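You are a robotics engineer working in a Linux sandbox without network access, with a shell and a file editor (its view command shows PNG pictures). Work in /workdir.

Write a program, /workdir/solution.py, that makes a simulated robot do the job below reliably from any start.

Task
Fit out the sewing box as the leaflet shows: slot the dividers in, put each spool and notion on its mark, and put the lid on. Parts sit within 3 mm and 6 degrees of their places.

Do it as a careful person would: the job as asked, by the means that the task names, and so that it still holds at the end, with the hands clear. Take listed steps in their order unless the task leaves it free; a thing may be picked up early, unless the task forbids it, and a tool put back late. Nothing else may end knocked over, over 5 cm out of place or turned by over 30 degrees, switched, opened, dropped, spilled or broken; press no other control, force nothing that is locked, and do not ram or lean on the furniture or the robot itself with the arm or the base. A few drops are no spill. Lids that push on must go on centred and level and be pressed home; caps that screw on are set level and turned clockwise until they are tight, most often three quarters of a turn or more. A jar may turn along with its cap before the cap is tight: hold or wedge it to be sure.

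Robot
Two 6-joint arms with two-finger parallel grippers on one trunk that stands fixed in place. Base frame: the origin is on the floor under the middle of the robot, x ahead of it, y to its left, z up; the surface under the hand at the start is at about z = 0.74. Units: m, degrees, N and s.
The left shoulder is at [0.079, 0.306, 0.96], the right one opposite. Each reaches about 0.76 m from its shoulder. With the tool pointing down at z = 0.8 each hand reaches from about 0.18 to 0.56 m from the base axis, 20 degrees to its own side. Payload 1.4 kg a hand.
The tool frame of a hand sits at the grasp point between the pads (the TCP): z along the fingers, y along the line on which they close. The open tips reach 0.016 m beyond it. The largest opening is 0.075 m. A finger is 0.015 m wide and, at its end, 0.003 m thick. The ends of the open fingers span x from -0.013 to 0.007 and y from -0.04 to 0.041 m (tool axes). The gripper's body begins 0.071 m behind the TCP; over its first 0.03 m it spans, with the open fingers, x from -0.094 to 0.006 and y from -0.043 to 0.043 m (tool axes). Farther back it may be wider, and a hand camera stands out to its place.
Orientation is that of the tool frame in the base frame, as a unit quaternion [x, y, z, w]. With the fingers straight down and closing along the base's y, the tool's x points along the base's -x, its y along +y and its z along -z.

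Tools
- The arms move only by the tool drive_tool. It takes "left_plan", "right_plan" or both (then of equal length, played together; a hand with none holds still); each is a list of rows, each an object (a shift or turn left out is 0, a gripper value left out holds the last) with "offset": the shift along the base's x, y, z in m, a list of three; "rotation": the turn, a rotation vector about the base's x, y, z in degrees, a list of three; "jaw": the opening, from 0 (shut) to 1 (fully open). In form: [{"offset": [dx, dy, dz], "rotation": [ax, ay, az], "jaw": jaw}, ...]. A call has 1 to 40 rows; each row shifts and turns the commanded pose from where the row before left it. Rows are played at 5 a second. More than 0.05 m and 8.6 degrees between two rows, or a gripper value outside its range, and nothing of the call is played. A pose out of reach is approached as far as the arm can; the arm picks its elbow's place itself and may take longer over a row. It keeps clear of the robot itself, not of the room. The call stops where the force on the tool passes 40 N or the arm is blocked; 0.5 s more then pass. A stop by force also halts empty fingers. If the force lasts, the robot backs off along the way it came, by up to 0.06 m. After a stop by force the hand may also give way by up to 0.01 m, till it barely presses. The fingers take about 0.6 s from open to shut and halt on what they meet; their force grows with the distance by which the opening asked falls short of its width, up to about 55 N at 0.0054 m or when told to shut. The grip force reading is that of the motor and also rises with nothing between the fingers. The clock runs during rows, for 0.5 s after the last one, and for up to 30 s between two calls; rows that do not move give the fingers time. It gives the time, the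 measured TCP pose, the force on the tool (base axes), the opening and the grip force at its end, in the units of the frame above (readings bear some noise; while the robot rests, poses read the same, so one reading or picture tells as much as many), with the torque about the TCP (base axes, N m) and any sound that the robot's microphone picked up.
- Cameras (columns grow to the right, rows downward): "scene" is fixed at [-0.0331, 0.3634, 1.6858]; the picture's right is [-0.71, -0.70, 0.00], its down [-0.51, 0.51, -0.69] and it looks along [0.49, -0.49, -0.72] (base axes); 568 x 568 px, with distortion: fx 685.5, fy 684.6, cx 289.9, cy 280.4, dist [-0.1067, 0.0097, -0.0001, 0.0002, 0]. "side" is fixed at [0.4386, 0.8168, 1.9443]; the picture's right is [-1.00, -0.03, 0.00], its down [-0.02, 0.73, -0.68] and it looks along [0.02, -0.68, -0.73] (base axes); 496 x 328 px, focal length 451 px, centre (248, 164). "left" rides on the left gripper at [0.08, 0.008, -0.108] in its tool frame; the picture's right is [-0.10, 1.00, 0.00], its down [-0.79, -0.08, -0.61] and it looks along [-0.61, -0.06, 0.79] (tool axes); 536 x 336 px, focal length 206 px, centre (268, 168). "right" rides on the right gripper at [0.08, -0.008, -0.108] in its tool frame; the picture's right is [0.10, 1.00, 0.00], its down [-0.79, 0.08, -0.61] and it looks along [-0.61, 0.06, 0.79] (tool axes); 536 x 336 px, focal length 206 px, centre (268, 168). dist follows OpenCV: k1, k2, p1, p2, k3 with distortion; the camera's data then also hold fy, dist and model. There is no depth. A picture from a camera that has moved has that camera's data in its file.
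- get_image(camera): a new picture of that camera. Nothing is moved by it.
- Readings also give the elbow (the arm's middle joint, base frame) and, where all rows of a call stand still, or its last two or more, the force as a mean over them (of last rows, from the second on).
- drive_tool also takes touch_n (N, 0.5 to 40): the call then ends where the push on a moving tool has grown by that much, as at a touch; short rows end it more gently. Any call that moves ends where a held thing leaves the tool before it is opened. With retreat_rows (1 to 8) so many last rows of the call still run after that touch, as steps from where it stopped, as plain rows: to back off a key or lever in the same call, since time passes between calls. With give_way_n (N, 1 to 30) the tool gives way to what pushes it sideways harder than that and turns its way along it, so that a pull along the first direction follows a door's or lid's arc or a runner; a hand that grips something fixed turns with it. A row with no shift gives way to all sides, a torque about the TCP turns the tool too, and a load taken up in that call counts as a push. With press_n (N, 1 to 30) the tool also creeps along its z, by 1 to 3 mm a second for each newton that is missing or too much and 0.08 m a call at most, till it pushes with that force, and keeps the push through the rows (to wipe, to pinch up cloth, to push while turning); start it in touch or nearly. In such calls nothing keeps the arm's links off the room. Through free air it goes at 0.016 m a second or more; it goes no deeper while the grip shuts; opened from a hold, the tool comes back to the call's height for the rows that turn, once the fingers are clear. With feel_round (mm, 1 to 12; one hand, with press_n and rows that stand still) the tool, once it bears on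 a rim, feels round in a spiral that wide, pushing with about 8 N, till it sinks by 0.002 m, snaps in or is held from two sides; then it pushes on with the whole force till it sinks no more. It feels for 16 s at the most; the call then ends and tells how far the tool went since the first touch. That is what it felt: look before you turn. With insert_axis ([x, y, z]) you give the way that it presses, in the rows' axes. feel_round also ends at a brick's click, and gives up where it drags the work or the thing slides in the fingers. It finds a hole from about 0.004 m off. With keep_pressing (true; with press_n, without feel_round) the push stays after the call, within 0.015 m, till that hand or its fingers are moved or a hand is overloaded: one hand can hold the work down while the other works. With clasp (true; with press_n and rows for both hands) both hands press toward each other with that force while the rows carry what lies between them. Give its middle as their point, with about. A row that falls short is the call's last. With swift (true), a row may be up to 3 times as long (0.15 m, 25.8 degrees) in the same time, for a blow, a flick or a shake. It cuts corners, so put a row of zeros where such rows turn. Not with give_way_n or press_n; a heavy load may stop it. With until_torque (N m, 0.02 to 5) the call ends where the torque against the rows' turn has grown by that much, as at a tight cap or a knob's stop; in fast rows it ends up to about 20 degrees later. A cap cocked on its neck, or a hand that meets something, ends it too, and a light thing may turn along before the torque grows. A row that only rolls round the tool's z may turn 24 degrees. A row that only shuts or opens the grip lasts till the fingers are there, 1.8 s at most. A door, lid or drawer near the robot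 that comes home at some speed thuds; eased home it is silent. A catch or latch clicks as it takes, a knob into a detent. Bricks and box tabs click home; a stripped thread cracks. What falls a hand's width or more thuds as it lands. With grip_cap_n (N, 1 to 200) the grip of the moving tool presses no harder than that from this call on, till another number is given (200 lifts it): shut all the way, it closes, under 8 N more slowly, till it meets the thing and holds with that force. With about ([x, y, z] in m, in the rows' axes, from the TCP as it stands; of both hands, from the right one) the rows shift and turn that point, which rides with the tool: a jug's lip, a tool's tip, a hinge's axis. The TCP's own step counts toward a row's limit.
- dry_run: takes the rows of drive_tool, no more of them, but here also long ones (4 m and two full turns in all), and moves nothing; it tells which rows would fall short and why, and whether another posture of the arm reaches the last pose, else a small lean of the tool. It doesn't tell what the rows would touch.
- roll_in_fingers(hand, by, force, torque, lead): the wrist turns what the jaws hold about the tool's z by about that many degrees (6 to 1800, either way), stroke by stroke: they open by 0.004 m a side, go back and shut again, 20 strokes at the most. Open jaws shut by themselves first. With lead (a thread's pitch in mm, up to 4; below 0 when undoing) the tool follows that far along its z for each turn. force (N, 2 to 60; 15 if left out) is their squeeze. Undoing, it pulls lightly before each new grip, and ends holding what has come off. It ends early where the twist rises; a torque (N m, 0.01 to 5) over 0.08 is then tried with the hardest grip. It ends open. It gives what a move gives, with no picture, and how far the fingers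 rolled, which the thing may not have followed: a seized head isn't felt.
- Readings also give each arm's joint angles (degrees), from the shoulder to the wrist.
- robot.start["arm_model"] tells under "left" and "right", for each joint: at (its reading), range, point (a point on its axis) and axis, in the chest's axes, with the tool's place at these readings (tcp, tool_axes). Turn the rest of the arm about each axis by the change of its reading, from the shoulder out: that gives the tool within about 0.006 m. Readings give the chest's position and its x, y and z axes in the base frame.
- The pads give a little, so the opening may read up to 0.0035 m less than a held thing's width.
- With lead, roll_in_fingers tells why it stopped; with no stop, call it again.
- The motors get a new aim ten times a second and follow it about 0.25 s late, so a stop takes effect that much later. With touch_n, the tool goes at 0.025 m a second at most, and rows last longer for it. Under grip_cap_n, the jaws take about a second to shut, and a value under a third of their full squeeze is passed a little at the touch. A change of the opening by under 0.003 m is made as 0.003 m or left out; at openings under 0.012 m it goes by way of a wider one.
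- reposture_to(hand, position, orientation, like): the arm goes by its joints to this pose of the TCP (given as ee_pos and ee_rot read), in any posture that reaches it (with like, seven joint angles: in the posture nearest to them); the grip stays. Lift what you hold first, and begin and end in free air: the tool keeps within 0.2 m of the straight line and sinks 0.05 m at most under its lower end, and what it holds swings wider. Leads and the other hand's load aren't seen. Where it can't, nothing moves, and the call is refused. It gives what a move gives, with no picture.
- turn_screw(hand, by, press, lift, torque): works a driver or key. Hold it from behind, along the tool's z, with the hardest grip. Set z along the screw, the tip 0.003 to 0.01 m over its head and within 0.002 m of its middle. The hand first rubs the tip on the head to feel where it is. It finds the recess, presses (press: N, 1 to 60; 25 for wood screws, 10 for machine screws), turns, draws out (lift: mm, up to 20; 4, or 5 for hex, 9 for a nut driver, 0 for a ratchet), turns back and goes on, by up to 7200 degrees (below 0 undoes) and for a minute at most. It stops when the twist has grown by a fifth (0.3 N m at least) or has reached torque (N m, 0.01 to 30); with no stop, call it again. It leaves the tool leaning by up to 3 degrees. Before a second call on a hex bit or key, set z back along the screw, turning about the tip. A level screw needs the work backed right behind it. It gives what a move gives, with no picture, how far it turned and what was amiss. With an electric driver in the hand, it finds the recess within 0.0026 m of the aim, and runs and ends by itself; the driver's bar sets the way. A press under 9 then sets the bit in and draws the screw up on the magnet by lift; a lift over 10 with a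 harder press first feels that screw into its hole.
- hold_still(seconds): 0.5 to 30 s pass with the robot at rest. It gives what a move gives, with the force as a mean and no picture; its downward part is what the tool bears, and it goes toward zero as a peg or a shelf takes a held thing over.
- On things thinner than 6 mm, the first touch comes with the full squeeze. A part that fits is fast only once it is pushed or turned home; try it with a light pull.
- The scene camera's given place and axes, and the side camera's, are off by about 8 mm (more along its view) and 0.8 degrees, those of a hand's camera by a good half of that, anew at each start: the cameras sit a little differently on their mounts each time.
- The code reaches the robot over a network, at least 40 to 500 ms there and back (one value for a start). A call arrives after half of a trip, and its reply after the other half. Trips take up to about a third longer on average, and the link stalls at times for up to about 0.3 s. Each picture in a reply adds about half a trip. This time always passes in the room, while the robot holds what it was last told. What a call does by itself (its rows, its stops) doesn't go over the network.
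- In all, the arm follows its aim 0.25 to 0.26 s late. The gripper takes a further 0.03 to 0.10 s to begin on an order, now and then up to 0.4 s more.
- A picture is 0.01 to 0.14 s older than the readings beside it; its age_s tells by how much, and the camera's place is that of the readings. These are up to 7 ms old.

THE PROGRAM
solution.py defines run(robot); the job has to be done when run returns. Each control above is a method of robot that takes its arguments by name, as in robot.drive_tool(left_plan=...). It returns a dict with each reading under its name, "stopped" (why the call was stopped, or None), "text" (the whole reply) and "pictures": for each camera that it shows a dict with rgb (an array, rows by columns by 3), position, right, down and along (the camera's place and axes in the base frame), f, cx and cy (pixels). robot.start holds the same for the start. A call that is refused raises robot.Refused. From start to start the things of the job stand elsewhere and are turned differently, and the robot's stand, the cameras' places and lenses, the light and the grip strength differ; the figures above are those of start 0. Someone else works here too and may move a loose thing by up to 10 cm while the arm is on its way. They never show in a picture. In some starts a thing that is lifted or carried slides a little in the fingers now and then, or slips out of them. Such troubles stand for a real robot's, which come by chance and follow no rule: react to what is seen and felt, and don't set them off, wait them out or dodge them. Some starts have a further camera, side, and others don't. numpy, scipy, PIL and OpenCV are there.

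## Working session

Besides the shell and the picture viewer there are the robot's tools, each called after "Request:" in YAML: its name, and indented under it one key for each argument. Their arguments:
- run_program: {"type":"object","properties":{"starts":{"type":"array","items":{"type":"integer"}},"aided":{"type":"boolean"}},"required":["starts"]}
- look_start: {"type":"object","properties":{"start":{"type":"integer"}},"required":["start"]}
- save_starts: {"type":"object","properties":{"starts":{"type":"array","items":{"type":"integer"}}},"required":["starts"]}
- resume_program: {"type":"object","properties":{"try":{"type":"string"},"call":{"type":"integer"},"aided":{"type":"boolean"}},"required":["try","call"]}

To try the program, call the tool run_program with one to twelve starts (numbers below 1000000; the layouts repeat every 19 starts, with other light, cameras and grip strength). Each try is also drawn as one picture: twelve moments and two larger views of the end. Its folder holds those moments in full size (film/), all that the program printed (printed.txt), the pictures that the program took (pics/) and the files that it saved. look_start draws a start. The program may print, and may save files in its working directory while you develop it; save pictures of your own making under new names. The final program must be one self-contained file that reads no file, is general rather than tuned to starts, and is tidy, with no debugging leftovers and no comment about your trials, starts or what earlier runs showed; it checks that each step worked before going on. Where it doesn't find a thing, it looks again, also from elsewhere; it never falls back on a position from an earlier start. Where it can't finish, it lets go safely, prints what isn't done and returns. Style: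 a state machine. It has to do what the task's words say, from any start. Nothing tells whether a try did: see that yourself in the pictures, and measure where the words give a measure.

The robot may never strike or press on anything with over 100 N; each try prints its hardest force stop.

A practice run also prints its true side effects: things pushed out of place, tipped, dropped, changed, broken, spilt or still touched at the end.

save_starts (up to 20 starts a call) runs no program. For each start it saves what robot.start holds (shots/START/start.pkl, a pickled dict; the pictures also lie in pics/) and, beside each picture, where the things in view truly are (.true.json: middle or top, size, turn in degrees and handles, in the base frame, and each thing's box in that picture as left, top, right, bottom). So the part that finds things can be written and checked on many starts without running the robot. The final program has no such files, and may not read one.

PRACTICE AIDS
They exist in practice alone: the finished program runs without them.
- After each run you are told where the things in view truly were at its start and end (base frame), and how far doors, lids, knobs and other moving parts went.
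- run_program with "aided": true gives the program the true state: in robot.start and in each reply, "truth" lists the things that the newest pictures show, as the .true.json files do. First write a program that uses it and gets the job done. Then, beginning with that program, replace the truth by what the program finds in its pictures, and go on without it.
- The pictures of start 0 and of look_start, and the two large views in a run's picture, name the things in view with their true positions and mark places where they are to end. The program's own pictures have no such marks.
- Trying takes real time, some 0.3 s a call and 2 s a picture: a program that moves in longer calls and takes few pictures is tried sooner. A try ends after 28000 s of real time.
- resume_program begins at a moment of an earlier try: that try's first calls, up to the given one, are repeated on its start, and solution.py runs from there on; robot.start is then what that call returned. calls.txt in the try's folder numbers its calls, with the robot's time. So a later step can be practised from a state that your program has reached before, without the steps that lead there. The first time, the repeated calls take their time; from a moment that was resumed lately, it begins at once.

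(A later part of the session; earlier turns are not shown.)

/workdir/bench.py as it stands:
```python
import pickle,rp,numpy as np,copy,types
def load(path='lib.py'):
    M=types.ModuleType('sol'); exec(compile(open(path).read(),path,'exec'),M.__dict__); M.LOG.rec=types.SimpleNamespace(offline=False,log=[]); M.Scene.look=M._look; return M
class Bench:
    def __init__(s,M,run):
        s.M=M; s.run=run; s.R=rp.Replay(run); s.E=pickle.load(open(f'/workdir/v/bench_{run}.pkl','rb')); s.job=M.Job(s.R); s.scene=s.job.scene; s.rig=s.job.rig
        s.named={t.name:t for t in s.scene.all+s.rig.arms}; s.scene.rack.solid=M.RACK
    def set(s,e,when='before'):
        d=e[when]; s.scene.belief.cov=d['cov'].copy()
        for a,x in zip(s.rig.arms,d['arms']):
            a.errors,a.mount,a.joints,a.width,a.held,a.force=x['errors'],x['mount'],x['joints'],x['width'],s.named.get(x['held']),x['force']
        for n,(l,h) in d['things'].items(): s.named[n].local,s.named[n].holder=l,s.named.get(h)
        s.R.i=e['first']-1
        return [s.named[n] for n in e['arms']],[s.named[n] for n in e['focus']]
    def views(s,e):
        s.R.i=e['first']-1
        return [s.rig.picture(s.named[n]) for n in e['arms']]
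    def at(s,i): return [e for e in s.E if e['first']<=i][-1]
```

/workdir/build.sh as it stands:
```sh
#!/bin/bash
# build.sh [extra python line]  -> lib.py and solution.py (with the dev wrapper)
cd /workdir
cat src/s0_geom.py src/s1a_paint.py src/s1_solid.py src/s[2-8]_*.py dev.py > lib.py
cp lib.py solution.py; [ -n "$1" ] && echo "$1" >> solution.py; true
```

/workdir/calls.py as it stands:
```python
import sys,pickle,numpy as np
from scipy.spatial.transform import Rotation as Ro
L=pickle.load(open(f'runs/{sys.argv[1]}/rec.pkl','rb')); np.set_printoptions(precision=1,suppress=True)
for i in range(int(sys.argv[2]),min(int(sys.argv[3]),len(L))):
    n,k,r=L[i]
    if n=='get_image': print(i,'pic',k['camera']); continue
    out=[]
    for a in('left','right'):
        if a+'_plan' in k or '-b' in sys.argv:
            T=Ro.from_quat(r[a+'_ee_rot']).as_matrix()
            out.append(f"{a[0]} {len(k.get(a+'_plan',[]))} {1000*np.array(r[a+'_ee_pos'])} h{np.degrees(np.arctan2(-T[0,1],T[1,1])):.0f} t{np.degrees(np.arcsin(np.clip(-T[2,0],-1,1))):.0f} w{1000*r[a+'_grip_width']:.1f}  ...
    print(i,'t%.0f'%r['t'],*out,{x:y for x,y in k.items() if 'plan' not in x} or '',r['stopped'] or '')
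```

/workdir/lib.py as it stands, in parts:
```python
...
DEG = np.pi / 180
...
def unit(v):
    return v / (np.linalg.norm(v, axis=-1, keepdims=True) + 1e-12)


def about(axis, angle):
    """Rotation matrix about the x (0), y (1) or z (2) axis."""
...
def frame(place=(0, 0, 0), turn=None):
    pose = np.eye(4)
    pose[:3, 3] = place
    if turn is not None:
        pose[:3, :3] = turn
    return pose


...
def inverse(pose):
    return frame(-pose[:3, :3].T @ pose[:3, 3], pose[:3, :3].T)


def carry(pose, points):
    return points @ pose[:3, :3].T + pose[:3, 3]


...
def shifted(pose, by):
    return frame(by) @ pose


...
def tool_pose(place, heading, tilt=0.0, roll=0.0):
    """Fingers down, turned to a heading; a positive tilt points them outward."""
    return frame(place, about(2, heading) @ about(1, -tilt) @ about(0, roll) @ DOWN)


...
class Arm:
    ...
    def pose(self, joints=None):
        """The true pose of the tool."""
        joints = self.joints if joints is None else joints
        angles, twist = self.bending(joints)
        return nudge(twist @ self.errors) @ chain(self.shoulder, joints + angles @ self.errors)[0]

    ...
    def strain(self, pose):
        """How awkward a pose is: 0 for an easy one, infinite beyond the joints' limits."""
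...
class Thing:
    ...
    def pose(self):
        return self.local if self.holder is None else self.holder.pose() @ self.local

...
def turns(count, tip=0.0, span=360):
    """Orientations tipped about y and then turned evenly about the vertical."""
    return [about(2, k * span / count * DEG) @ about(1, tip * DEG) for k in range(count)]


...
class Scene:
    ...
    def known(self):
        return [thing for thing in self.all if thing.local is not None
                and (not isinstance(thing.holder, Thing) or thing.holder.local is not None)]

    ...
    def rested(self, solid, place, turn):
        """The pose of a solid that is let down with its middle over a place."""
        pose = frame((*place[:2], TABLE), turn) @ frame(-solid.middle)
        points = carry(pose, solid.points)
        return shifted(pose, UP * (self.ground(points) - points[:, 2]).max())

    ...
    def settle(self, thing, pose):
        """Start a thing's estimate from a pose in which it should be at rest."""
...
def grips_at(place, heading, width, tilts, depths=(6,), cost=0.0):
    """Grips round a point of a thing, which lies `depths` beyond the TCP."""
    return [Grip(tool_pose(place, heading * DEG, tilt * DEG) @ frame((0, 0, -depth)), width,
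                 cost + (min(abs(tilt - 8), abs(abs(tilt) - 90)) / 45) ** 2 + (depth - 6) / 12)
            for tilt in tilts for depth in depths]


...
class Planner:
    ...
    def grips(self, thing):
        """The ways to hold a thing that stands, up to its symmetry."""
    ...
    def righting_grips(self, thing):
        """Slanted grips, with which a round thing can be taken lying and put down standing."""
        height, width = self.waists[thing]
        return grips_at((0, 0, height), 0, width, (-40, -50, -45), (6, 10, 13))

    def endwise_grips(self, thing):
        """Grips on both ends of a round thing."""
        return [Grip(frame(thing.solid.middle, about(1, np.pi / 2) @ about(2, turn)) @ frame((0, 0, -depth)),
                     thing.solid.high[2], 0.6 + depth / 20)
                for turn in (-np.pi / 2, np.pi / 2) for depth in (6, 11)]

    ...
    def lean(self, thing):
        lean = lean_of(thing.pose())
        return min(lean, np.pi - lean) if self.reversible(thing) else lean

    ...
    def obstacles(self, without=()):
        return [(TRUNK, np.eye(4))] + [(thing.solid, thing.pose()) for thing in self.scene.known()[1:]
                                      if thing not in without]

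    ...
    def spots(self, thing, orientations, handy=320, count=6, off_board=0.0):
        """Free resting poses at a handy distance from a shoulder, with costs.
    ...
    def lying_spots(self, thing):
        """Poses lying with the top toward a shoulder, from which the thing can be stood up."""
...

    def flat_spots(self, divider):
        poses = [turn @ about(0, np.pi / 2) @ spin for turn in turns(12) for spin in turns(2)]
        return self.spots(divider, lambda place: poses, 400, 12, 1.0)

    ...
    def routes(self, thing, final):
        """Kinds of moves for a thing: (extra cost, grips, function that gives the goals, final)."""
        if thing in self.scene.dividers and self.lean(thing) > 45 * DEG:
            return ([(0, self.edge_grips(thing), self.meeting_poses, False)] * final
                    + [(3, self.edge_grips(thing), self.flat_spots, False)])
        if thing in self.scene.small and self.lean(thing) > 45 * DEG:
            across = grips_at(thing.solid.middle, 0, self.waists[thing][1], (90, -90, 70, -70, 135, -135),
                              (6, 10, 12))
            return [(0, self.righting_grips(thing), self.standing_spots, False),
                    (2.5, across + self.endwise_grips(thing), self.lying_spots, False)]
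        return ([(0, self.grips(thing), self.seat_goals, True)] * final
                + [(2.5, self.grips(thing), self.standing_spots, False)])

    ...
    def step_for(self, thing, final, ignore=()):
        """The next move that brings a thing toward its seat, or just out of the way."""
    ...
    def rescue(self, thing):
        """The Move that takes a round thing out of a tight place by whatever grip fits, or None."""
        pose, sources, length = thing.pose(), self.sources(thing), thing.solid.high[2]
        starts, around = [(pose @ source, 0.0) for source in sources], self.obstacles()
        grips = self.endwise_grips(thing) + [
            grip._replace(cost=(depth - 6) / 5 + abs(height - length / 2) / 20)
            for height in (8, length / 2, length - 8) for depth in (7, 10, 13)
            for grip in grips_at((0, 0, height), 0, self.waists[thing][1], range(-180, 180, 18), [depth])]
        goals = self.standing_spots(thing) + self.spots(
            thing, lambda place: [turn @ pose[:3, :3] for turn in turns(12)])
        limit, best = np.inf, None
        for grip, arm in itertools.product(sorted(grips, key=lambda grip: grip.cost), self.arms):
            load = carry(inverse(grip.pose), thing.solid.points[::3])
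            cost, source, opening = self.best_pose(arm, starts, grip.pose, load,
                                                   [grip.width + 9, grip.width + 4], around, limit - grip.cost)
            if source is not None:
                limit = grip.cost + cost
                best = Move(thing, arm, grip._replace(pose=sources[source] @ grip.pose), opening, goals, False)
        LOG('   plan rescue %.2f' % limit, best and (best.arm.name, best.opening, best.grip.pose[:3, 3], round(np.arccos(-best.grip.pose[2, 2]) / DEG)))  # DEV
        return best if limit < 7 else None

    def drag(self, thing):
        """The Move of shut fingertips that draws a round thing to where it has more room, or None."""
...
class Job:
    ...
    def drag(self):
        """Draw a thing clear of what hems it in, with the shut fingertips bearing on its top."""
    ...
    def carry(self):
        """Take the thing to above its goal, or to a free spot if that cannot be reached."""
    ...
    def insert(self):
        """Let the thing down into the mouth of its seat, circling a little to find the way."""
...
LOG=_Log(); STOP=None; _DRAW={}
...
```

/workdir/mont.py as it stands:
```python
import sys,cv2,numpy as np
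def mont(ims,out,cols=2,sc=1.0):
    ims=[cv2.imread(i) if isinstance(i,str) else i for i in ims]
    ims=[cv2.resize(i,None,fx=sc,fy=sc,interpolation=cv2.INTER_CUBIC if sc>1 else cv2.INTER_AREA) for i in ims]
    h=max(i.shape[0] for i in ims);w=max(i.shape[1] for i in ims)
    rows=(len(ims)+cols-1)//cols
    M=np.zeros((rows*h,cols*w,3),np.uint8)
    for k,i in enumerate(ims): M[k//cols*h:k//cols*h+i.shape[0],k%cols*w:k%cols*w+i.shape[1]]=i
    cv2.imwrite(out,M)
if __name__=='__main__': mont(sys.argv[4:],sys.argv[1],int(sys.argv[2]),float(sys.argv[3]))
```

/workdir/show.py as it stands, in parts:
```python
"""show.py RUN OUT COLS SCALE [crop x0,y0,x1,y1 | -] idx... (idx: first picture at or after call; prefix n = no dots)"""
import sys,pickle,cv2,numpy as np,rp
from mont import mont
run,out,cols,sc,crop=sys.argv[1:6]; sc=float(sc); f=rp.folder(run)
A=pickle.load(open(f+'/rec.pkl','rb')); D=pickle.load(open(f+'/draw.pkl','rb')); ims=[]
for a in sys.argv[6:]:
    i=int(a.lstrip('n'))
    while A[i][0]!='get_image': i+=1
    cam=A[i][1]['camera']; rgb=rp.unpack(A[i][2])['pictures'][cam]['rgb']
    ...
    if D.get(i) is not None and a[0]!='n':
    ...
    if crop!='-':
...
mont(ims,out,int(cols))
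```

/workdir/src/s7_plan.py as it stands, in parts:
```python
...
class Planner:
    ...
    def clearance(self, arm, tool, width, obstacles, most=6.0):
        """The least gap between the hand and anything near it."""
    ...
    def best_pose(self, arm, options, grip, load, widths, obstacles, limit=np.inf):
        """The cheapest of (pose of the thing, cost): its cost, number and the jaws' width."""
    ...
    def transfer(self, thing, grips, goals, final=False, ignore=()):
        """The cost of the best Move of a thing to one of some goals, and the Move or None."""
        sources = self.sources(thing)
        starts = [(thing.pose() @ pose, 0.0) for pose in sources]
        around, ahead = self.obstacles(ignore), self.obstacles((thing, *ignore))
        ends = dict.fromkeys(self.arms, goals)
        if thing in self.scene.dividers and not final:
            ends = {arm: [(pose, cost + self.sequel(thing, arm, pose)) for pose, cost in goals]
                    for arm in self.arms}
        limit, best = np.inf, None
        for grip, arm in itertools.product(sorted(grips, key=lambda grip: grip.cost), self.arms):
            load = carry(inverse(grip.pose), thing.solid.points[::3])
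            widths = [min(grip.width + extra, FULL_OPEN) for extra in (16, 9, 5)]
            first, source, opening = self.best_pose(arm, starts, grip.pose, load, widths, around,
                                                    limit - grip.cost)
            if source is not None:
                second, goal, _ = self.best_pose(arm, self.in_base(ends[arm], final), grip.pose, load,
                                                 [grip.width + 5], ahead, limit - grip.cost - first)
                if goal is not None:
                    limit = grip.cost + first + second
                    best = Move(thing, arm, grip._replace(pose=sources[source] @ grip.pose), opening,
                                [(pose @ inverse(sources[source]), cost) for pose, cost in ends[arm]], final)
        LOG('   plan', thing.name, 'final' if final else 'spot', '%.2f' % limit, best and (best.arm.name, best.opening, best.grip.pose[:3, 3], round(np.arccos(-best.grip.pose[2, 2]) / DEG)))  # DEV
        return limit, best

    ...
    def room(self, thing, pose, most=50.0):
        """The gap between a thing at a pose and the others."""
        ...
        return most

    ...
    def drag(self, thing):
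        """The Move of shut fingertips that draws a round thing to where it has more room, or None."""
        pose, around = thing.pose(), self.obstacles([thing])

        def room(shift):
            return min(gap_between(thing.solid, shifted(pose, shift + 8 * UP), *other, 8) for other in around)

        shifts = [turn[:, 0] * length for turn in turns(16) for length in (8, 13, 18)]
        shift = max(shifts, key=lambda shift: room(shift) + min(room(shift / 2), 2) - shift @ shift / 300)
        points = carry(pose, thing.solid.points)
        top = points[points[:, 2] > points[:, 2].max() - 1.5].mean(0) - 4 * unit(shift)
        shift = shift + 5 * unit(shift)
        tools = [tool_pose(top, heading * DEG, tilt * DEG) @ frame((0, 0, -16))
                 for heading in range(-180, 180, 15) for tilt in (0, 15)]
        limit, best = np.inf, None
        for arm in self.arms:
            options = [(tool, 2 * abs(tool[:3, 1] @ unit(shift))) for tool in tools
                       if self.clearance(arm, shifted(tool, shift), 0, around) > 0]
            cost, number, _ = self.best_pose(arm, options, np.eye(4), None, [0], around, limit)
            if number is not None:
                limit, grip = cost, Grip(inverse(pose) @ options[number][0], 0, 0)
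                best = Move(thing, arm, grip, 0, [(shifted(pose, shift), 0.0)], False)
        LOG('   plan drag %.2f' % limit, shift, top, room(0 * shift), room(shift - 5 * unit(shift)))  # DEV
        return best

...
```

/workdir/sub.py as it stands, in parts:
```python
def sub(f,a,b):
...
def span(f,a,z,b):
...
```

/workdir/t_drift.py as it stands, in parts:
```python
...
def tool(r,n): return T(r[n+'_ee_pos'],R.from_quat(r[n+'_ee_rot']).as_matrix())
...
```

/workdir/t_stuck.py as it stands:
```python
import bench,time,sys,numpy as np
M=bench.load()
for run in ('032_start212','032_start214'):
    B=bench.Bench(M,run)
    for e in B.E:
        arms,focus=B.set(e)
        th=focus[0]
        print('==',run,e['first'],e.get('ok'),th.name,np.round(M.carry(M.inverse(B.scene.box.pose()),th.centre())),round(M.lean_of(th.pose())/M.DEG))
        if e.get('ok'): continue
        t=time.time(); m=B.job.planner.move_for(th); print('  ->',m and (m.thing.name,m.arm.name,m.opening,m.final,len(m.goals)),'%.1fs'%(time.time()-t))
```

```bash
cd /workdir; ls runs | tail -5; cat bbox.py; cat brief.py
```

```text
031_start217
031_start218
031_start219
032_start212
032_start214
import sys,re
for run in sys.argv[1:]:
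    print('==',run); on=False; cur=''
    short=dict(APPROACH='A',GRASP='G',CARRY='C',SET_DOWN='S',LINE_UP='u',INSERT='I',EASE_IN='E',LOWER='L',RELEASE='R',CHECK='k',CHOOSE='|',DROPPED='D')
    last=None
    for l in open(f'runs/{run}/log.txt'):
        l=re.sub(r' +',' ',l.strip()).replace('[ ','[')
        if l.startswith('FORCED'): on=True; print(cur); cur=l[12:]+' '; name=l[12:].split(' [')[0]; last=None
        elif not on: continue
        elif m:=re.match(r'\[(\d+) t=(\d+)\] (\w+) ?(.*)',l):
            if m[3]=='APPROACH': cur+=m[1]+('' if m[4]==name else '('+m[4][:5]+')')
            cur+=short.get(m[3],m[3])
        elif l.startswith('TRUTH'):
            a,b=l.split(name if name in l else 'TRUTH')[1].split('believed'); f=lambda s:[round(float(x)) for x in re.findall(r'-?\d+\.?\d*',s)]
            a,b=f(a),f(b); bad=max(abs(x-y) for x,y in zip(a[:3],b[:3]))>4 or min(abs(a[3]-b[3]),abs(180-a[3]-b[3]) if 'spool' in l or 'tape' in l else 999)>9
            if last is None or bad: cur+=f' T{a}'+(f' B{b} ' if bad else ' ')
            last=1
        elif l.startswith('plan') and 'inf' in l: cur+='x'
        elif l.startswith('relocate'): cur+='<'+l[9:].split(' [')[0]+'>'
        elif l.startswith('!!'): cur+='!'
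        elif 'Error' in l: cur+=l
    print(cur)
import sys,re
# one line per move; clean moves are only counted
for run in sys.argv[1:]:
    print('==',run); cur=''; clean=0
    short=dict(APPROACH='A',GRASP='G',CARRY='C',SET_DOWN='S',LINE_UP='u',INSERT='I',EASE_IN='E',LOWER='L',RELEASE='R',CHECK='k',PRESS='P',DROPPED='DROP',SEARCH='SEARCH',REVIEW='REVIEW',FINISH='FINISH',SURVEY='V')
    rows=[]
    for l in open(f'runs/{run}/log.txt'):
        m=re.match(r'\[(\d+) t=(\d+)\] (\w+) ?(.*)',l)
        if m:
            if m[3]=='CHOOSE':
                rows.append(cur); cur=f'{m[1]:>4} '
            elif m[3]=='APPROACH': cur+=m[4]+': A'
            else: cur+=short.get(m[3],'('+m[3]+')')
        elif l.startswith('   !!'):
            if 'stops so far' not in l[:25] and 'touch' not in l: cur+=('!' if '!!' in cur else ' !!'+l[5:150].strip()+' ')
        elif l.startswith('     follow'): cur+='f'
        elif l.startswith('     relocate'): cur+='<'+l[14:].strip()+'>'
        elif l.startswith('   misfit'): cur+=' '+re.sub(r' +',' ',l[l.index('['):l.index('deg')].strip()) if 'REVIEW' not in cur else ''
        elif l.startswith('   pressed'): cur+=re.sub(r' +',' ',l[10:60].strip())
        elif 'Error' in l: cur+=l.strip()
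    rows.append(cur); name=lambda r:r[5:].split(':')[0]; out=[]
    for k,r in enumerate(rows):
        m=re.fullmatch(r' *\d+ [a-z ]+: AGf?C(SRk|uIE?Lf?Rk( \[[^\]]*\] [\d.]+)?)',r)
        if m and (m[1]=='SRk' or k+1==len(rows) or name(rows[k+1])!=name(r)): out.append(name(r).replace('short ','')[:5].strip()+('~' if m[1]=='SRk' else '')+'E'*('IE' in r))
        else: out.append('\n'+r.strip()+'\n')
    print(re.sub(r'\n\s*\n','\n',' '.join(out)).strip())
```

```bash
cd /workdir; export OMP_NUM_THREADS=1 OPENBLAS_NUM_THREADS=1; grep -n "def gap_between" -A22 lib.py; grep -n "def gripper" -A14 lib.py; grep -n "^FINGER\|^TIP\|^KNUCKLE\|^HAND\|^THIMBLE\|^PALM" -A3 lib.py | head -60; cat > t_stuck2.py <<'E'
import bench,time,sys,numpy as np
M=bench.load(); np.set_printoptions(precision=1,suppress=True,linewidth=170)
M.LOG.rec.offline=True
B=bench.Bench(M,'032_start214')
for e in B.E:
    if e['first']!=634: continue
    arms,focus=B.set(e); th=focus[0]; P=B.job.planner
    print(B.scene.box.pose()); print(M.inverse(B.scene.box.pose())@th.pose())
    print(P.drag(th))
E
python t_stuck2.py
```

```text
321:def gap_between(a, pose_a, b, pose_b, most=25.0):
322-    """Clearance between two placed solids, counted up to `most`."""
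323-    if np.linalg.norm(carry(pose_a, a.middle) - carry(pose_b, b.middle)) > a.radius + b.radius + most:
324-        return most
325-    relative = inverse(pose_a) @ pose_b
326-    for solid, points in ((a, carry(relative, b.points)), (b, carry(inverse(relative), a.points))):
327-        points = points[((points > solid.low - most) & (points < solid.high + most)).all(1)]
328-        if len(points):
329-            most = min(most, max(solid.distance(points).min(), 0.0))
330-    return most
331-
332-
333-def block(xs, ys, zs, paint):
334-    return list(itertools.product(xs, ys, zs)), paint
335-
336-
337-def turned(profile, x=0.0, y=0.0):
338-    """Cone sections from rows of (z0, z1, r0, r1, paint)."""
339-    return [(x, y, *row) for row in profile]
340-
341-
342-# ------------------------------------------------------------------ shapes
343-
587:    def gripper(self, tool, width):
588-        """The placed solids of the hand."""
589-        jaws = [(solids[side], tool @ frame((0, side * width / 2, 0)))
590-                for solids in (FINGERS, KNUCKLES) for side in (-1, 1)]
591-        return jaws + [(HAND, tool), (CAMERA, tool @ self.mount)]
592-
593-
594-class Thing:
595-    """A rigid thing; its pose is in the base frame, or in that of what holds it.
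596-
597-    It is sought by its `paints` and near the poses `clues`, in the orientations
598-    `rests`, and is taken to be in place while at least the share `crisp` of its
599-    edges shows.  An arm that holds it has `heft` times its usual play.
600-    """
601-
400:FINGERS = {side: finger(side, [(16, -6.1, 7, 0, 1.8), (4, -17.2, 7.3, 0, 3.85),
401-                               (-12.3, -29.1, 7.75, 0.4, 6.5), (-45, -58.5, 8.65, 2.4, 19.5)])
402-           for side in (-1, 1)}
403:KNUCKLES = {side: finger(side, [(-45, -59, 9, 2, 20.5), (-52, -66, 9.5, 2, 24.5),
404-                                (-70, -80, 10, 2, 25)]) for side in (-1, 1)}
405:HAND = Solid([block((-94, 10), (-48, 48), (-101, -71), 'black'),
406-              block((-10, 10), (-45, 45), (-71, -57), 'black'),
407-              block((-80, -10), (-35, 35), (-250, -101), 'black'),
408-              block((-10, 70), (-12, 12), (-124, -112), 'black')], step=8)
--
410:HAND_CORNERS = np.array([(x, y, z) for side in (-1, 1) for x, y, z in (
411-    (7, 40 * side, 16), (-7, 40 * side, 16), (-94, 48 * side, -71), (70, 24 * side, -94),
412-    (100, 24 * side, -112))])
413:HAND_ENDS = np.array([(-94, -48, -71), (-94, 48, -71), (100, 0, -108)])
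414-TRUNK = Solid([block((-150, 175), (-500, 500), (TABLE, 862), 'black'),
415-               block((-150, 125), (-400, 400), (862, 1300), 'black')], step=200)
416-BOX_SPACE = Solid([block((-113, 113), (-73, 73), (0, 36), 'walnut')], step=8)
--
429:THIMBLE = Solid(cones=turned([(0, 20.8, 9.2, 7.4, 'brass'), (20.8, 23.3, 7.4, 6, 'brass')]), step=2.5)
430-TIN = Solid(cones=turned([(0, 33.4, 18.4, 18.4, 'green'), (33.4, 42.9, 19.5, 19.5, 'steel'),
431-                          (42.9, 42.95, 16.4, 16.4, 'green')]), step=3)
432-TAPE = Solid(cones=turned([(0, 19, 19, 19, 'tape')]), step=3)
[[ -0.    1.   -0.  310.1]
 [ -1.   -0.    0.  -11.8]
 [  0.    0.    1.  740.4]
 [  0.    0.    0.    1. ]]
[[-0.  -1.  -0.  48.1]
 [-0.1  0.  -1.  -4. ]
 [ 1.  -0.  -0.1 15.2]
 [ 0.   0.   0.   1. ]]
   plan drag inf [-12.7 -12.7   0. ] [307.9 -56.9 764.1] 0.8621401919998402 8
None
```

```bash
cd /workdir; export OMP_NUM_THREADS=1 OPENBLAS_NUM_THREADS=1; cat > /tmp/e.py <<'E'
import sys; sys.path.insert(0,'/workdir')
from sub import *
span('s7_plan.py',"        points = carry(pose, thing.solid.points)\n        top = points","        limit, best = np.inf, None\n        for arm in self.arms:\n            options = [(tool, 2",
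"""        points = carry(pose, thing.solid.points)
        top, way = points[points[:, 2] > points[:, 2].max() - 1.5].mean(0), unit(shift)
        shift = shift + 5 * way
        tools = [tool_pose(top - back * way, heading * DEG, tilt * DEG) @ frame((0, 0, -16))
                 for back in (4, 0) for heading in range(-180, 180, 15) for tilt in (0, 15, 30)]
""")
E
cat sub.py; grep -n "def drag" -A24 src/s7_plan.py | tail -16
```

```text
def sub(f,a,b):
    f='/workdir/src/'+f if not f.startswith('/') else f
    s=open(f).read(); assert s.count(a)==1,(f,a,s.count(a)); open(f,'w').write(s.replace(a,b))
def span(f,a,z,b):
    f='/workdir/src/'+f; s=open(f).read(); i=s.index(a); j=s.index(z,i) if z else len(s); open(f,'w').write(s[:i]+b+s[j:])
428-        points = carry(pose, thing.solid.points)
429-        top = points[points[:, 2] > points[:, 2].max() - 1.5].mean(0) - 4 * unit(shift)
430-        shift = shift + 5 * unit(shift)
431-        tools = [tool_pose(top, heading * DEG, tilt * DEG) @ frame((0, 0, -16))
432-                 for heading in range(-180, 180, 15) for tilt in (0, 15)]
433-        limit, best = np.inf, None
434-        for arm in self.arms:
435-            options = [(tool, 2 * abs(tool[:3, 1] @ unit(shift))) for tool in tools
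436-                       if self.clearance(arm, shifted(tool, shift), 0, around) > 0]
437-            cost, number, _ = self.best_pose(arm, options, np.eye(4), None, [0], around, limit)
438-            if number is not None:
439-                limit, grip = cost, Grip(inverse(pose) @ options[number][0], 0, 0)
440-                best = Move(thing, arm, grip, 0, [(shifted(pose, shift), 0.0)], False)
441-        LOG('   plan drag %.2f' % limit, shift, top, room(0 * shift), room(shift - 5 * unit(shift)))  # DEV
442-        return best
443-
```

```bash
cd /workdir; export OMP_NUM_THREADS=1 OPENBLAS_NUM_THREADS=1; cat > /tmp/e.py <<'E'
import sys; sys.path.insert(0,'/workdir')
from sub import *
span('s7_plan.py',"        top = points[points[:, 2] > points[:, 2].max() - 1.5]","            cost, number, _ = self.best_pose(arm, options, np.eye(4), None, [0], around, limit)",
"""        top, way = points[points[:, 2] > points[:, 2].max() - 1.5].mean(0), unit(shift)
        shift = shift + 5 * way
        tools = [(tool_pose(top - back * way, heading * DEG, tilt * DEG) @ frame((0, 0, -16)), 1 - back / 4)
                 for back in (4, 0) for heading in range(-180, 180, 20) for tilt in (0, 15, 30)]
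        limit, best = np.inf, None
        for arm in self.arms:
            options = [(tool, cost + 2 * abs(tool[:3, 1] @ way)) for tool, cost in tools
                       if arm.strain(tool) < 6 and self.clearance(arm, shifted(tool, shift), 0, around) > 0]
""")
sub('s7_plan.py',"room(shift - 5 * unit(shift)))","room(shift - 5 * way))")
E
python /tmp/e.py; ./build.sh; time python t_stuck2.py | tail -2 | cut -c1-250
```

```text
   plan drag inf [-12.7 -12.7   0. ] [305.  -59.8 764.1] 0.8621401919998402 8
None
real	0m1.399s
user	0m1.300s
sys	0m0.084s
```

```bash
cd /workdir; export OMP_NUM_THREADS=1 OPENBLAS_NUM_THREADS=1; cat >> t_stuck2.py <<'E'
    S=B.scene; top=np.array([305.,-59.8,764.1]); names=['trunk']+[t.name for t in S.known()[1:] if t is not th]
    for tilt in (0,15,30):
      for heading in (-90,-45,0,45,90):
        for arm in P.arms[1:]:
            tool=M.tool_pose(top,heading*M.DEG,tilt*M.DEG)@M.frame((0,0,-16))
            print(tilt,heading,arm.name,'%.1f'%arm.strain(tool),[(n,round(P.clearance(arm,tool,0,[o]),1),round(P.clearance(arm,M.shifted(tool,np.array([-16,-16,0])),0,[o]),1)) for n,o in zip(names,P.obstacles([th])) if min(P.clearance(arm,tool,0,[o]),P.clearance(arm,M.shifted(tool,np.array([-16,-16,0])),0,[o]))<3])
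E
python t_stuck2.py | tail -15 | cut -c1-250
```

```text
0 -90 right inf [('long divider', 0.0, 6.0), ('second short divider', np.float64(2.7), 6.0)]
0 -45 right 0.3 [('long divider', 0.0, np.float64(3.5)), ('second short divider', np.float64(1.8), 6.0)]
0 0 right 0.1 [('long divider', 0.0, np.float64(2.4))]
0 45 right 0.0 [('long divider', 0.0, np.float64(3.5)), ('second short divider', 0.0, 6.0)]
0 90 right 0.1 [('long divider', 0.0, 6.0), ('second short divider', 0.0, 6.0)]
15 -90 right inf [('long divider', 0.0, 6.0), ('second short divider', 0.0, 6.0)]
15 -45 right 0.3 [('trunk', 6.0, np.float64(-1.7)), ('long divider', 0.0, 6.0), ('second short divider', np.float64(0.6), 6.0)]
15 0 right 0.1 [('trunk', np.float64(-5.7), -6.0), ('long divider', 0.0, np.float64(5.9))]
15 45 right 0.0 [('long divider', 0.0, 6.0), ('second short divider', np.float64(0.5), 6.0)]
15 90 right 0.1 [('long divider', 0.0, 6.0), ('second short divider', 0.0, 6.0)]
30 -90 right inf [('long divider', 0.0, 6.0), ('second short divider', 0.0, 6.0)]
30 -45 right 0.6 [('trunk', np.float64(-0.9), -6.0), ('long divider', 0.0, 6.0), ('second short divider', 0.0, 6.0)]
30 0 right 0.1 [('trunk', -8.0, -8.0), ('long divider', 0.0, 6.0)]
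30 45 right 0.0 [('trunk', 6.0, np.float64(-1.2)), ('long divider', 0.0, 6.0), ('second short divider', np.float64(2.5), 6.0)]
30 90 right 0.1 [('long divider', 0.0, 6.0), ('second short divider', np.float64(2.8), 6.0)]
```

```bash
cd /workdir; export OMP_NUM_THREADS=1 OPENBLAS_NUM_THREADS=1; cat > /tmp/e.py <<'E'
import sys; sys.path.insert(0,'/workdir')
from sub import *
span('s7_plan.py',"        top, way = points[points[:, 2] > points[:, 2].max() - 1.5]","        limit, best = np.inf, None\n        for arm in self.arms:\n            options = [(tool, cost",
"""        top, way = points[points[:, 2] > points[:, 2].max() - 4].mean(0), unit(shift)
        top[2], shift = points[:, 2].max(), shift + 5 * way
        tools = [(tool_pose(top - back * way, heading * DEG, tilt * DEG) @ frame((0, 0, -16)), 1 - back / 4)
                 for back in (4, 0, -4) for heading in range(-180, 180, 20) for tilt in (0, 15, 30)]
""")
E
python /tmp/e.py; ./build.sh; time python t_stuck.py | grep -A1 False | cut -c1-150 | grep -v '^--' | paste - - | awk 'NR%3==1'; ./build.sh "$(cat hook_box.py)"
```

```text
== 032_start212 419 False blue spool [ 89. -30.  20.] 90	  -> ('blue spool', 'left', 0, False, 1) 12.5s
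== 032_start212 499 True teal spool [-73.  45.  28.] 179	== 032_start212 563 False needle case [-52.  18.  29.] 37
  -> ('needle case', 'right', 25.4, False, 129) 11.9s	== 032_start212 640 False thimble [49. 50. 17.] 31
  -> ('thimble', 'right', 0, False, 1) 12.6s	== 032_start212 719 True pin tin [ 10. -33.  26.] 86
== 032_start212 1322 False measuring tape [-12. -50.  25.] 89	  -> ('measuring tape', 'left', 0, False, 1) 14.1s
== 032_start212 1399 False pincushion [84. 98. 22.] 168	  -> ('pincushion', 'right', 55, False, 133) 6.2s
  -> ('thimble', 'right', 0, False, 1) 7.2s	== 032_start214 674 False thimble [ 48. -16.  14.] 94
real	3m19.438s
user	3m18.523s
sys	0m0.226s
```

Request:
run_program:
  starts: [212,214]
  aided: true

```text
start 212: the program ran to its end; ended at 3377 s after 1467 calls; force stops 0; side effects: none; picture: runs/033_start212/film.png
truly, at the start (base frame, m): sewing box middle [0.638, -0.228, 0.766], turned -90.0 degrees; long divider middle [0.638, -0.04, 0.766], turned 0.0 degrees; short divider middle [0.638, 0.002, 0.766], turned 0.0 degrees; short divider middle [0.638, 0.044, 0.766], turned 0.0 degrees; teal wooden spool middle [0.465, -0.265, 0.77], turned 31.0 degrees; blue wooden spool middle [0.386, -0.237, 0.762], turned 41.0 degrees; pink wooden spool middle [0.416, 0.159, 0.754], turned 92.0 degrees; yellow wooden spool middle [0.407, 0.099, 0.754], turned -86.0 degrees; brass thimble middle [0.384, -0.328, 0.752], turned -94.0 degrees; needle case middle [0.388, -0.292, 0.763], turned 162.0 degrees; red pincushion middle [0.453, -0.068, 0.769], turned 127.0 degrees; rolled measuring tape middle [0.428, -0.463, 0.754], turned -22.0 degrees; safety pin tin middle [0.474, -0.386, 0.769], turned 89.0 degrees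; sewing box lid middle [0.651, -0.607, 0.776], turned 136.0 degrees; caddy middle [0.51, 0.556, 0.771], turned -90.0 degrees; green project board middle [0.598, -0.228, 0.744], turned -90.0 degrees
truly, at the end (base frame, m): sewing box middle [0.31, -0.065, 0.758], turned -125.0 degrees; long divider middle [0.31, -0.064, 0.76], turned 56.0 degrees; short divider middle [0.33, -0.035, 0.76], turned -35.0 degrees; short divider middle [0.29, -0.094, 0.76], turned -35.0 degrees; teal wooden spool middle [0.388, -0.012, 0.768], turned -139.0 degrees; blue wooden spool middle [0.37, -0.039, 0.768], turned 39.0 degrees; pink wooden spool middle [0.192, 0.043, 0.06], turned -115.0 degrees; yellow wooden spool middle [0.328, -0.098, 0.768], turned -79.0 degrees; brass thimble middle [0.352, -0.091, 0.754], turned -144.0 degrees; needle case middle [0.289, -0.155, 0.769], turned 140.0 degrees; red pincushion middle [0.328, 0.005, 0.77], turned 154.0 degrees; rolled measuring tape middle [0.283, -0.047, 0.755], turned -113.0 degrees; safety pin tin middle [0.389, -0.199, 0.761], turned -114.0 degrees; sewing box lid middle [0.651, -0.607, 0.776], turned 136.0 degrees; caddy middle [0.51, 0.556, 0.771], turned -90.0 degrees; green project board middle [0.598, -0.228, 0.744], turned -90.0 degrees
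The yellow spool slipped out of the fingers.
The pink spool slipped out of the fingers.
The blue spool slipped out of the fingers.
The teal spool slipped out of the fingers.
The needle case slipped out of the fingers.
The thimble slipped out of the fingers.
The pin tin slipped out of the fingers.
The measuring tape slipped out of the fingers.
The pincushion slipped out of the fingers.
Not done: pink spool, thimble, pin tin, pincushion, lid

start 214: the program ran to its end; ended at 2121 s after 1005 calls; force stops 0; side effects: none; picture: runs/033_start214/film.png
truly, at the start (base frame, m): sewing box middle [0.588, -0.128, 0.766], turned -90.0 degrees; long divider middle [0.588, 0.06, 0.766], turned 0.0 degrees; short divider middle [0.588, 0.102, 0.766], turned 0.0 degrees; short divider middle [0.588, 0.144, 0.766], turned 0.0 degrees; teal wooden spool middle [0.443, 0.147, 0.77], turned -52.0 degrees; blue wooden spool middle [0.479, 0.288, 0.762], turned -4.0 degrees; pink wooden spool middle [0.348, 0.053, 0.762], turned 164.0 degrees; yellow wooden spool middle [0.487, 0.005, 0.77], turned 93.0 degrees; brass thimble middle [0.357, 0.136, 0.752], turned -92.0 degrees; needle case middle [0.291, -0.063, 0.763], turned -70.0 degrees; red pincushion middle [0.483, 0.217, 0.769], turned -90.0 degrees; rolled measuring tape middle [0.338, -0.181, 0.749], turned -61.0 degrees; safety pin tin middle [0.419, -0.297, 0.769], turned 58.0 degrees; sewing box lid middle [0.576, -0.454, 0.776], turned 110.0 degrees; green project board middle [0.548, -0.128, 0.744], turned -90.0 degrees; caddy middle [0.46, 0.656, 0.771], turned -90.0 degrees
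truly, at the end (base frame, m): sewing box middle [0.31, -0.013, 0.758], turned -90.0 degrees; long divider middle [0.31, -0.012, 0.76], turned -90.0 degrees; short divider middle [0.31, 0.023, 0.76], turned 0.0 degrees; short divider middle [0.31, -0.048, 0.76], turned 0.0 degrees; teal wooden spool middle [0.345, 0.075, 0.768], turned 176.0 degrees; blue wooden spool middle [0.344, 0.042, 0.768], turned 27.0 degrees; pink wooden spool middle [0.343, 0.003, 0.768], turned -134.0 degrees; yellow wooden spool middle [0.345, -0.029, 0.768], turned 77.0 degrees; brass thimble middle [0.186, -0.006, 0.748], turned -85.0 degrees; needle case middle [0.344, -0.099, 0.77], turned 81.0 degrees; red pincushion middle [0.276, 0.059, 0.767], turned -169.0 degrees; rolled measuring tape middle [0.277, -0.013, 0.755], turned -162.0 degrees; safety pin tin middle [0.277, -0.083, 0.767], turned 106.0 degrees; sewing box lid middle [0.577, -0.454, 0.776], turned 110.0 degrees; caddy middle [0.46, 0.656, 0.771], turned -90.0 degrees; green project board middle [0.549, -0.128, 0.744], turned -90.0 degrees
The yellow spool slipped out of the fingers.
The pink spool slipped out of the fingers.
The blue spool slipped out of the fingers.
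The teal spool slipped out of the fingers.
The needle case slipped out of the fingers.
The thimble slipped out of the fingers.
The pin tin slipped out of the fingers.
The measuring tape slipped out of the fingers.
The pincushion slipped out of the fingers.
Not done: thimble, lid
```

```bash
cd /workdir; python bbox.py 033_start212 033_start214 | cut -c1-900
```

```text
== 033_start212

yellow spool [-85.1 -52.6] !D|SEARCH| T[-23, 239, 23, 90] 245AGCSRk|267AGCuILRk|296(pink )AGCSRk|319(pink )AGC!
pink spool [-50.8 2.8] !!D|SEARCH|SEARCH!|SEARCH|432(blue )AGC
blue spool [-59.5 39.3] D|SEARCH| T[27, 134, 22, 91] 470AGCSRk|491AGCSRk|512AGCuILRk|538(teal )AGC
teal spool [96.2 29.6] D|SEARCH| T[62, 15, 31, 110] 574AGCS<box 0.69>CSRk|602AGCuILRk|633(needl)AGC
needle case [67.2 34.5] D|SEARCH| T[50, 11, 29, 34] 669AGCuILRk|699(thimb)AGC
thimble [-8.1 5. ] D|SEARCH| T[-4, 49, 14, 95] xxxxxxxxxxx735ADRAG|SEARCH|xxxxxxxxxxx765ADRAG|SEARCH|xxxxxxxxxxxx|SEARCH|xxxxxxxxxxx815ADRAG|SEARCH|xxxxxxxxxxx846ADRAG|SEARCH|xxxxxxxxxxxx|876(pin t)AG<rack 0.0 False>C
pin tin [1.8 4.6] D|SEARCH| T[57, 16, 44, 152] xxxxxxxxxx912AGCSRk| T[57, 144, 21, 180] B[64, 140, 28, 152] xxxxxxxxxx935AG T[57, 144, 21, 180] B[56, 146, 30, 152] CSRk| T[68, 136, 21, 180] B[63, 140, 28, 153] xxxxxxxxxx956AG T[68, 136, 21, 180] B[68, 137, 23, 167] CS<thimble 0.92>Rk<pin tin 0.79>|xxxxxxxxxx976AGCSRk|xxxxxxxxxx998AGCSRk|xxxxxxxxxx1020AGCSRk|xxxxxxxxxx1042AGCSRk|xxxxxxxxxx1064AGCSRk|xxxxxxxxxx1086AGCSRk|xxxxxxxxxx1109AGCSRk|xxxxxxxxxx1132AGCSRk||1153(measu)AGC
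measuring tape [-7.2 -23.9] D|SEARCH| T[7, -44, 15, 180] xxxxxxxxxxx1190ADRAG|SEARCH|xxxxxxxxxxx1220ADRAG|SEARCH|1250AG|1262AGCuILRk|1297(pincu)AGC
pincushion [-62.6 -29. ] D|SEARCH| T[-68, -26, 31, 128] x1335AG|x1348AG|x1359AG|x1371AG|x1384AG|x1394AG|x1406AG|x1416AG|x1428AG|x1441AG|x1454AG||FINISH
== 033_start214

yellow spool [-14.5 -8. ] D|SEARCH| T[-6, -29, 28, 0] 221AGCuILRk|253(pink )AGC
pink spool [46.2 3.5] D|SEARCH| T[50, 14, 41, 45] 290AGCSRk|313AGCuILRk|341(blue )AGC
blue spool [-70.4 36.5] D|SEARCH| T[-81, 18, 32, 48] 379AGCSRk|401AGCuILRk|432(teal )AGC
teal spool [-82.5 37. ] D|SEARCH| T[-102, 158, 23, 90] x468AGCSRk|490AGCSRk|511AGCuILRk|541(needl)AGC
needle case [95.4 40.7] D|SEARCH| T[48, 14, 30, 28] 580AGCuILRk|611(thimb)AGC
thimble [-8.4 -59.4] D|SEARCH| T[-7, -124, 8, 95] xxxxxxxxxxxx|SEARCH|xxxxxxxxxxxx|668(pin t)AGC
pin tin [72.4 33.6] D|SEARCH| T[57, 38, 46, 83] x704AGCSRk|727AGCSRk|750AGCuILRk|779(measu)AGC
measuring tape [-22.4 56.8] D|SEARCH| T[-35, 102, 17, 180] 814AGCuILRk|842(pincu)AGC
pincushion [57.9 -14.8] D|SEARCH| T[59, 20, 44, 120] xxxxxxx879ADRAG|SEARCH|xxxxxx909AG T[57, 20, 47, 105] B[55, 19, 44, 122] CSRk<pincushion 0.78>|933AGCSRk|955AGCSRk|978AGCuILRk|FINISH
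```

View /workdir/runs/033_start212/film.png

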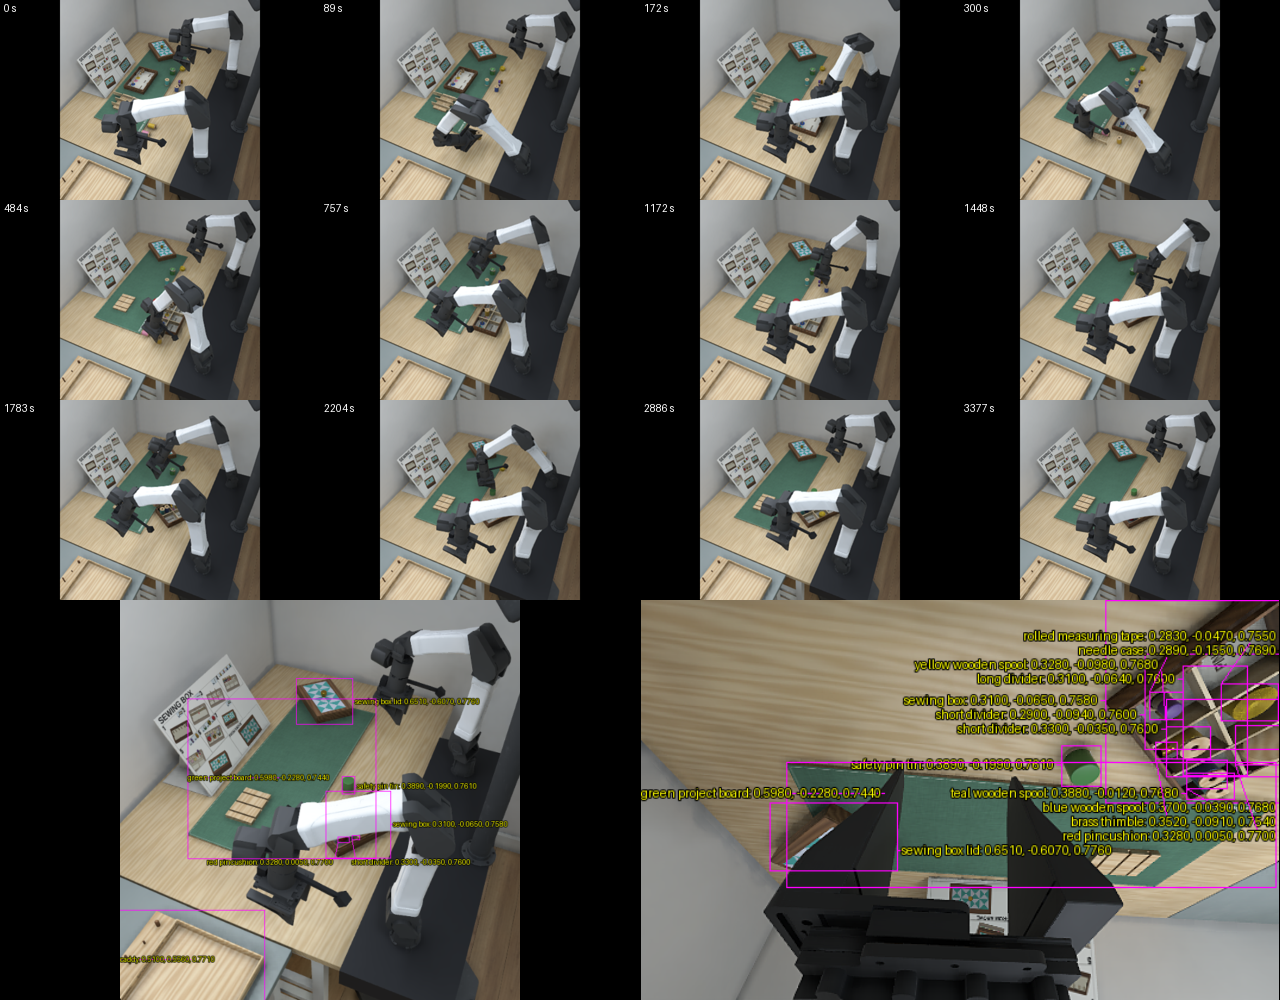

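```bash
cd /workdir; export OMP_NUM_THREADS=1 OPENBLAS_NUM_THREADS=1; awk '/^\[1335 /,/^\[1384 /' runs/033_start212/log.txt | cut -c1-170 | grep -v "look \[" | head -40; cat > t_flip.py <<'E'
import bench,time,sys,numpy as np
M=bench.load(); np.set_printoptions(precision=1,suppress=True,linewidth=170)
M.LOG.rec.offline=True
B=bench.Bench(M,'032_start212'); S=B.scene; P=B.job.planner
e=[e for e in B.E if e['first']==719][0]
for th in (S.tin,S.cushion,S.thimble,S.needles):
  for place in ((389,-199),(400,150)):
    B.set(e); S.settle(th,S.rested(th.solid,np.array(place,float),M.about(0,np.pi)))
    print(th.name,place,'room %.0f'%P.room(th,th.pose()),len(P.lying_spots(th)))
    m=P.step_for(th,True)
E
python t_flip.py
```

```text
[1335 t=3040] CHOOSE 
   TRUTH pincushion [-68.3 -26.5  31. ] 128 believed [-68.4 -26.5  28.2] 130
   plan pincushion spot inf None
   plan pincushion spot 4.44 ('right', 62, array([-4.1, -7.4, 12.5]), 135)
[1335 t=3040] APPROACH pincushion
[1342 t=3078] GRASP pincushion
   TRUTH pincushion [-68.3 -26.5  31. ] 128 believed [-68.3 -26.7  28.5] 131
   grasp miss [-1.5 -0.7  0.3]
   width 49.3 46 11.7
[1348 t=3094] CHOOSE 
   TRUTH pincushion [-66.7 -25.3  30. ] 128 believed [-68.3 -26.7  28.5] 131
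   plan pincushion spot inf None
   plan pincushion spot 5.48 ('right', 62, array([-4. , -7.5, 12.5]), 135)
[1348 t=3094] APPROACH pincushion
[1354 t=3102] GRASP pincushion
   TRUTH pincushion [-66.7 -25.3  30. ] 128 believed [-67.6 -24.5  28.3] 132
   grasp miss [-0.2 -0.1  0.2]
   width 49.0 46 10.6
[1359 t=3116] CHOOSE 
   TRUTH pincushion [-66.7 -25.3  30. ] 128 believed [-67.6 -24.5  28.3] 132
   plan pincushion spot inf None
   plan pincushion spot 3.36 ('right', 62, array([-1.6, -6.9, 13.9]), 135)
[1359 t=3116] APPROACH pincushion
[1365 t=3125] GRASP pincushion
   TRUTH pincushion [-66.7 -25.3  30. ] 128 believed [-67.  -24.6  28.9] 132
   grasp miss [ 0.8 -0.4  0.8]
   width 50.2 46 14.1
[1371 t=3140] CHOOSE 
   TRUTH pincushion [-66.7 -25.3  30. ] 127 believed [-67.  -24.6  28.9] 132
   plan pincushion spot inf None
   plan pincushion spot 3.30 ('left', 62, array([ -5.6, -10.7,  21. ]), 90)
[1371 t=3140] APPROACH pincushion
[1378 t=3160] GRASP pincushion
   TRUTH pincushion [-66.7 -25.2  30. ] 127 believed [-65.5 -25.7  28.2] 133
   grasp miss [-2.   2.3 -0.2]
   width 50.7 46 12.1
[1384 t=3176] CHOOSE 
pin tin (389, -199) room 50 48
   plan pin tin spot inf None
   plan pin tin spot inf None
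pin tin (400, 150) room 17 54
   plan pin tin spot inf None
   plan pin tin spot inf None
pincushion (389, -199) room 50 54
   plan pincushion spot inf None
   plan pincushion spot inf None
pincushion (400, 150) room 12 54
   plan pincushion spot inf None
   plan pincushion spot inf None
thimble (389, -199) room 50 58
   plan thimble spot inf None
   plan thimble spot inf None
thimble (400, 150) room 27 58
   plan thimble spot inf None
   plan thimble spot inf None
needle case (389, -199) room 50 52
   plan needle case spot inf None
   plan needle case spot inf None
needle case (400, 150) room 28 54
   plan needle case spot inf None
   plan needle case spot inf None
```

```bash
cd /workdir; export OMP_NUM_THREADS=1 OPENBLAS_NUM_THREADS=1; grep -n "^CUSHION" -A5 lib.py; cat > /tmp/e.py <<'E'
import sys; sys.path.insert(0,'/workdir')
from sub import *
span('s7_plan.py',"            across = grips_at(thing.solid.middle, 0, self.waists[thing][1], (90","        return ([(0, self.grips(thing), self.seat_goals, True)]",
"""            return [(0, self.righting_grips(thing), self.standing_spots, False),
                    (2.5, self.belly_grips(thing, (90, 70)) + self.endwise_grips(thing), self.lying_spots, False),
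                    (4, self.belly_grips(thing, (110, 128, 135)), self.side_spots, False)]
""")
sub('s7_plan.py','''    def endwise_grips(self, thing):''','''    def belly_grips(self, thing, tilts):
        """Grips across the middle of a round thing, at some angles to its axis."""
        return grips_at(thing.solid.middle, 0, 2 * thing.solid.high[0],
                        [tilt * sign for tilt in tilts for sign in (-1, 1)], (6, 10, 12))

    def endwise_grips(self, thing):''')
sub('s7_plan.py','''    def flat_spots(self, divider):''','''    def side_spots(self, thing):
        """Poses lying in any direction, for a thing that is upside down."""
        if self.lean(thing) < 110 * DEG:
            return []
        return self.spots(thing, lambda place: [turn @ spin for turn in turns(12, 90) for spin in turns(2)])

    def flat_spots(self, divider):''')
sub('s7_plan.py',"grips_at((0, 0, height), 0, self.waists[thing][1], range(-180, 180, 18), [depth])]","grips_at((0, 0, height), 0, 2 * thing.solid.high[0], range(-180, 180, 18), [depth])]")
E
python /tmp/e.py; ./build.sh; python t_flip.py
```

```text
433:CUSHION = Solid(cones=turned([(0, 17.5, 22.4, 22.4, 'beech'), (17.5, 24, 21.7, 23.7, 'red'),
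434-                              (24, 28, 23.7, 23.3, 'red'), (28, 34, 23.3, 21.2, 'red'),
435-                              (34, 39, 21.2, 16.7, 'red'), (39, 42, 16.7, 4, 'red')]), step=3)
436-
437-
438-# ----------------------------------------------------- what the robot believes
pin tin (389, -199) room 50 48
   plan pin tin spot inf None
   plan pin tin spot inf None
   plan pin tin spot 1.00 ('right', np.float64(55.0), array([-4.6, -1.2, 17.8]), 128)
pin tin (400, 150) room 17 54
   plan pin tin spot inf None
   plan pin tin spot inf None
   plan pin tin spot 1.13 ('left', np.float64(55.0), array([-3.3, -3.3, 17.8]), 128)
pincushion (389, -199) room 50 54
   plan pincushion spot inf None
   plan pincushion spot inf None
   plan pincushion spot 1.01 ('right', np.float64(63.4), array([-4.6, -1.2, 17.3]), 128)
pincushion (400, 150) room 12 54
   plan pincushion spot inf None
   plan pincushion spot inf None
   plan pincushion spot 1.17 ('left', np.float64(63.4), array([-2.4, -4.1, 17.3]), 128)
thimble (389, -199) room 50 58
   plan thimble spot inf None
   plan thimble spot inf None
   plan thimble spot 2.10 ('right', np.float64(34.4), array([-4.7,  8.2,  4.3]), 128)
thimble (400, 150) room 27 58
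   plan thimble spot inf None
   plan thimble spot inf None
   plan thimble spot 2.15 ('left', np.float64(34.4), array([-6.7, -6.7,  4.3]), 128)
needle case (389, -199) room 50 52
   plan needle case spot inf None
   plan needle case spot inf None
   plan needle case spot 1.92 ('right', np.float64(32.4), array([-4.7,  8.2, 15.8]), 128)
needle case (400, 150) room 28 54
   plan needle case spot inf None
   plan needle case spot inf None
   plan needle case spot 2.06 ('left', np.float64(32.4), array([-6.7, -6.7, 15.8]), 128)
```

```bash
cd /workdir; python calls.py 033_start212 1339 1348 | cut -c1-200; python show.py 033_start212 v/a.png 2 1.4 - 1339 1341 1377 1393
```

```text
1339 t3076 r 7 [331.9  12.6 802.4] h53 t5 w61.9 F[ 0.3 -0.1  1.3]  
1340 pic right
1341 t3078 r 5 [328.5  10.5 782.6] h54 t4 w61.9 F[ 0.3 -0.1  0.7]  
1342 pic right
1343 t3081 r 4 [329.   10.2 781.4] h54 t4 w61.9 F[ 1.  -1.7  0.8]  
1344 t3082 r 4 [329.2   9.9 781.4] h54 t4 w61.9 F[-0.3 -0.4 -0.4]  
1345 t3084 r 4 [328.9  10.  781.6] h54 t4 w61.9 F[ 0.2 -0.5 -0.6]  
1346 t3090 r 6 [329.3   8.4 781.6] h54 t3 w49.3 F[ 0.8 -0.6  0. ] {'grip_cap_n': 15} 
1347 t3092 r 4 [328.8   8.3 782. ] h54 t3 w62.2 F[ 0.4 -0.2 -0.3] {'grip_cap_n': 200} 
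```

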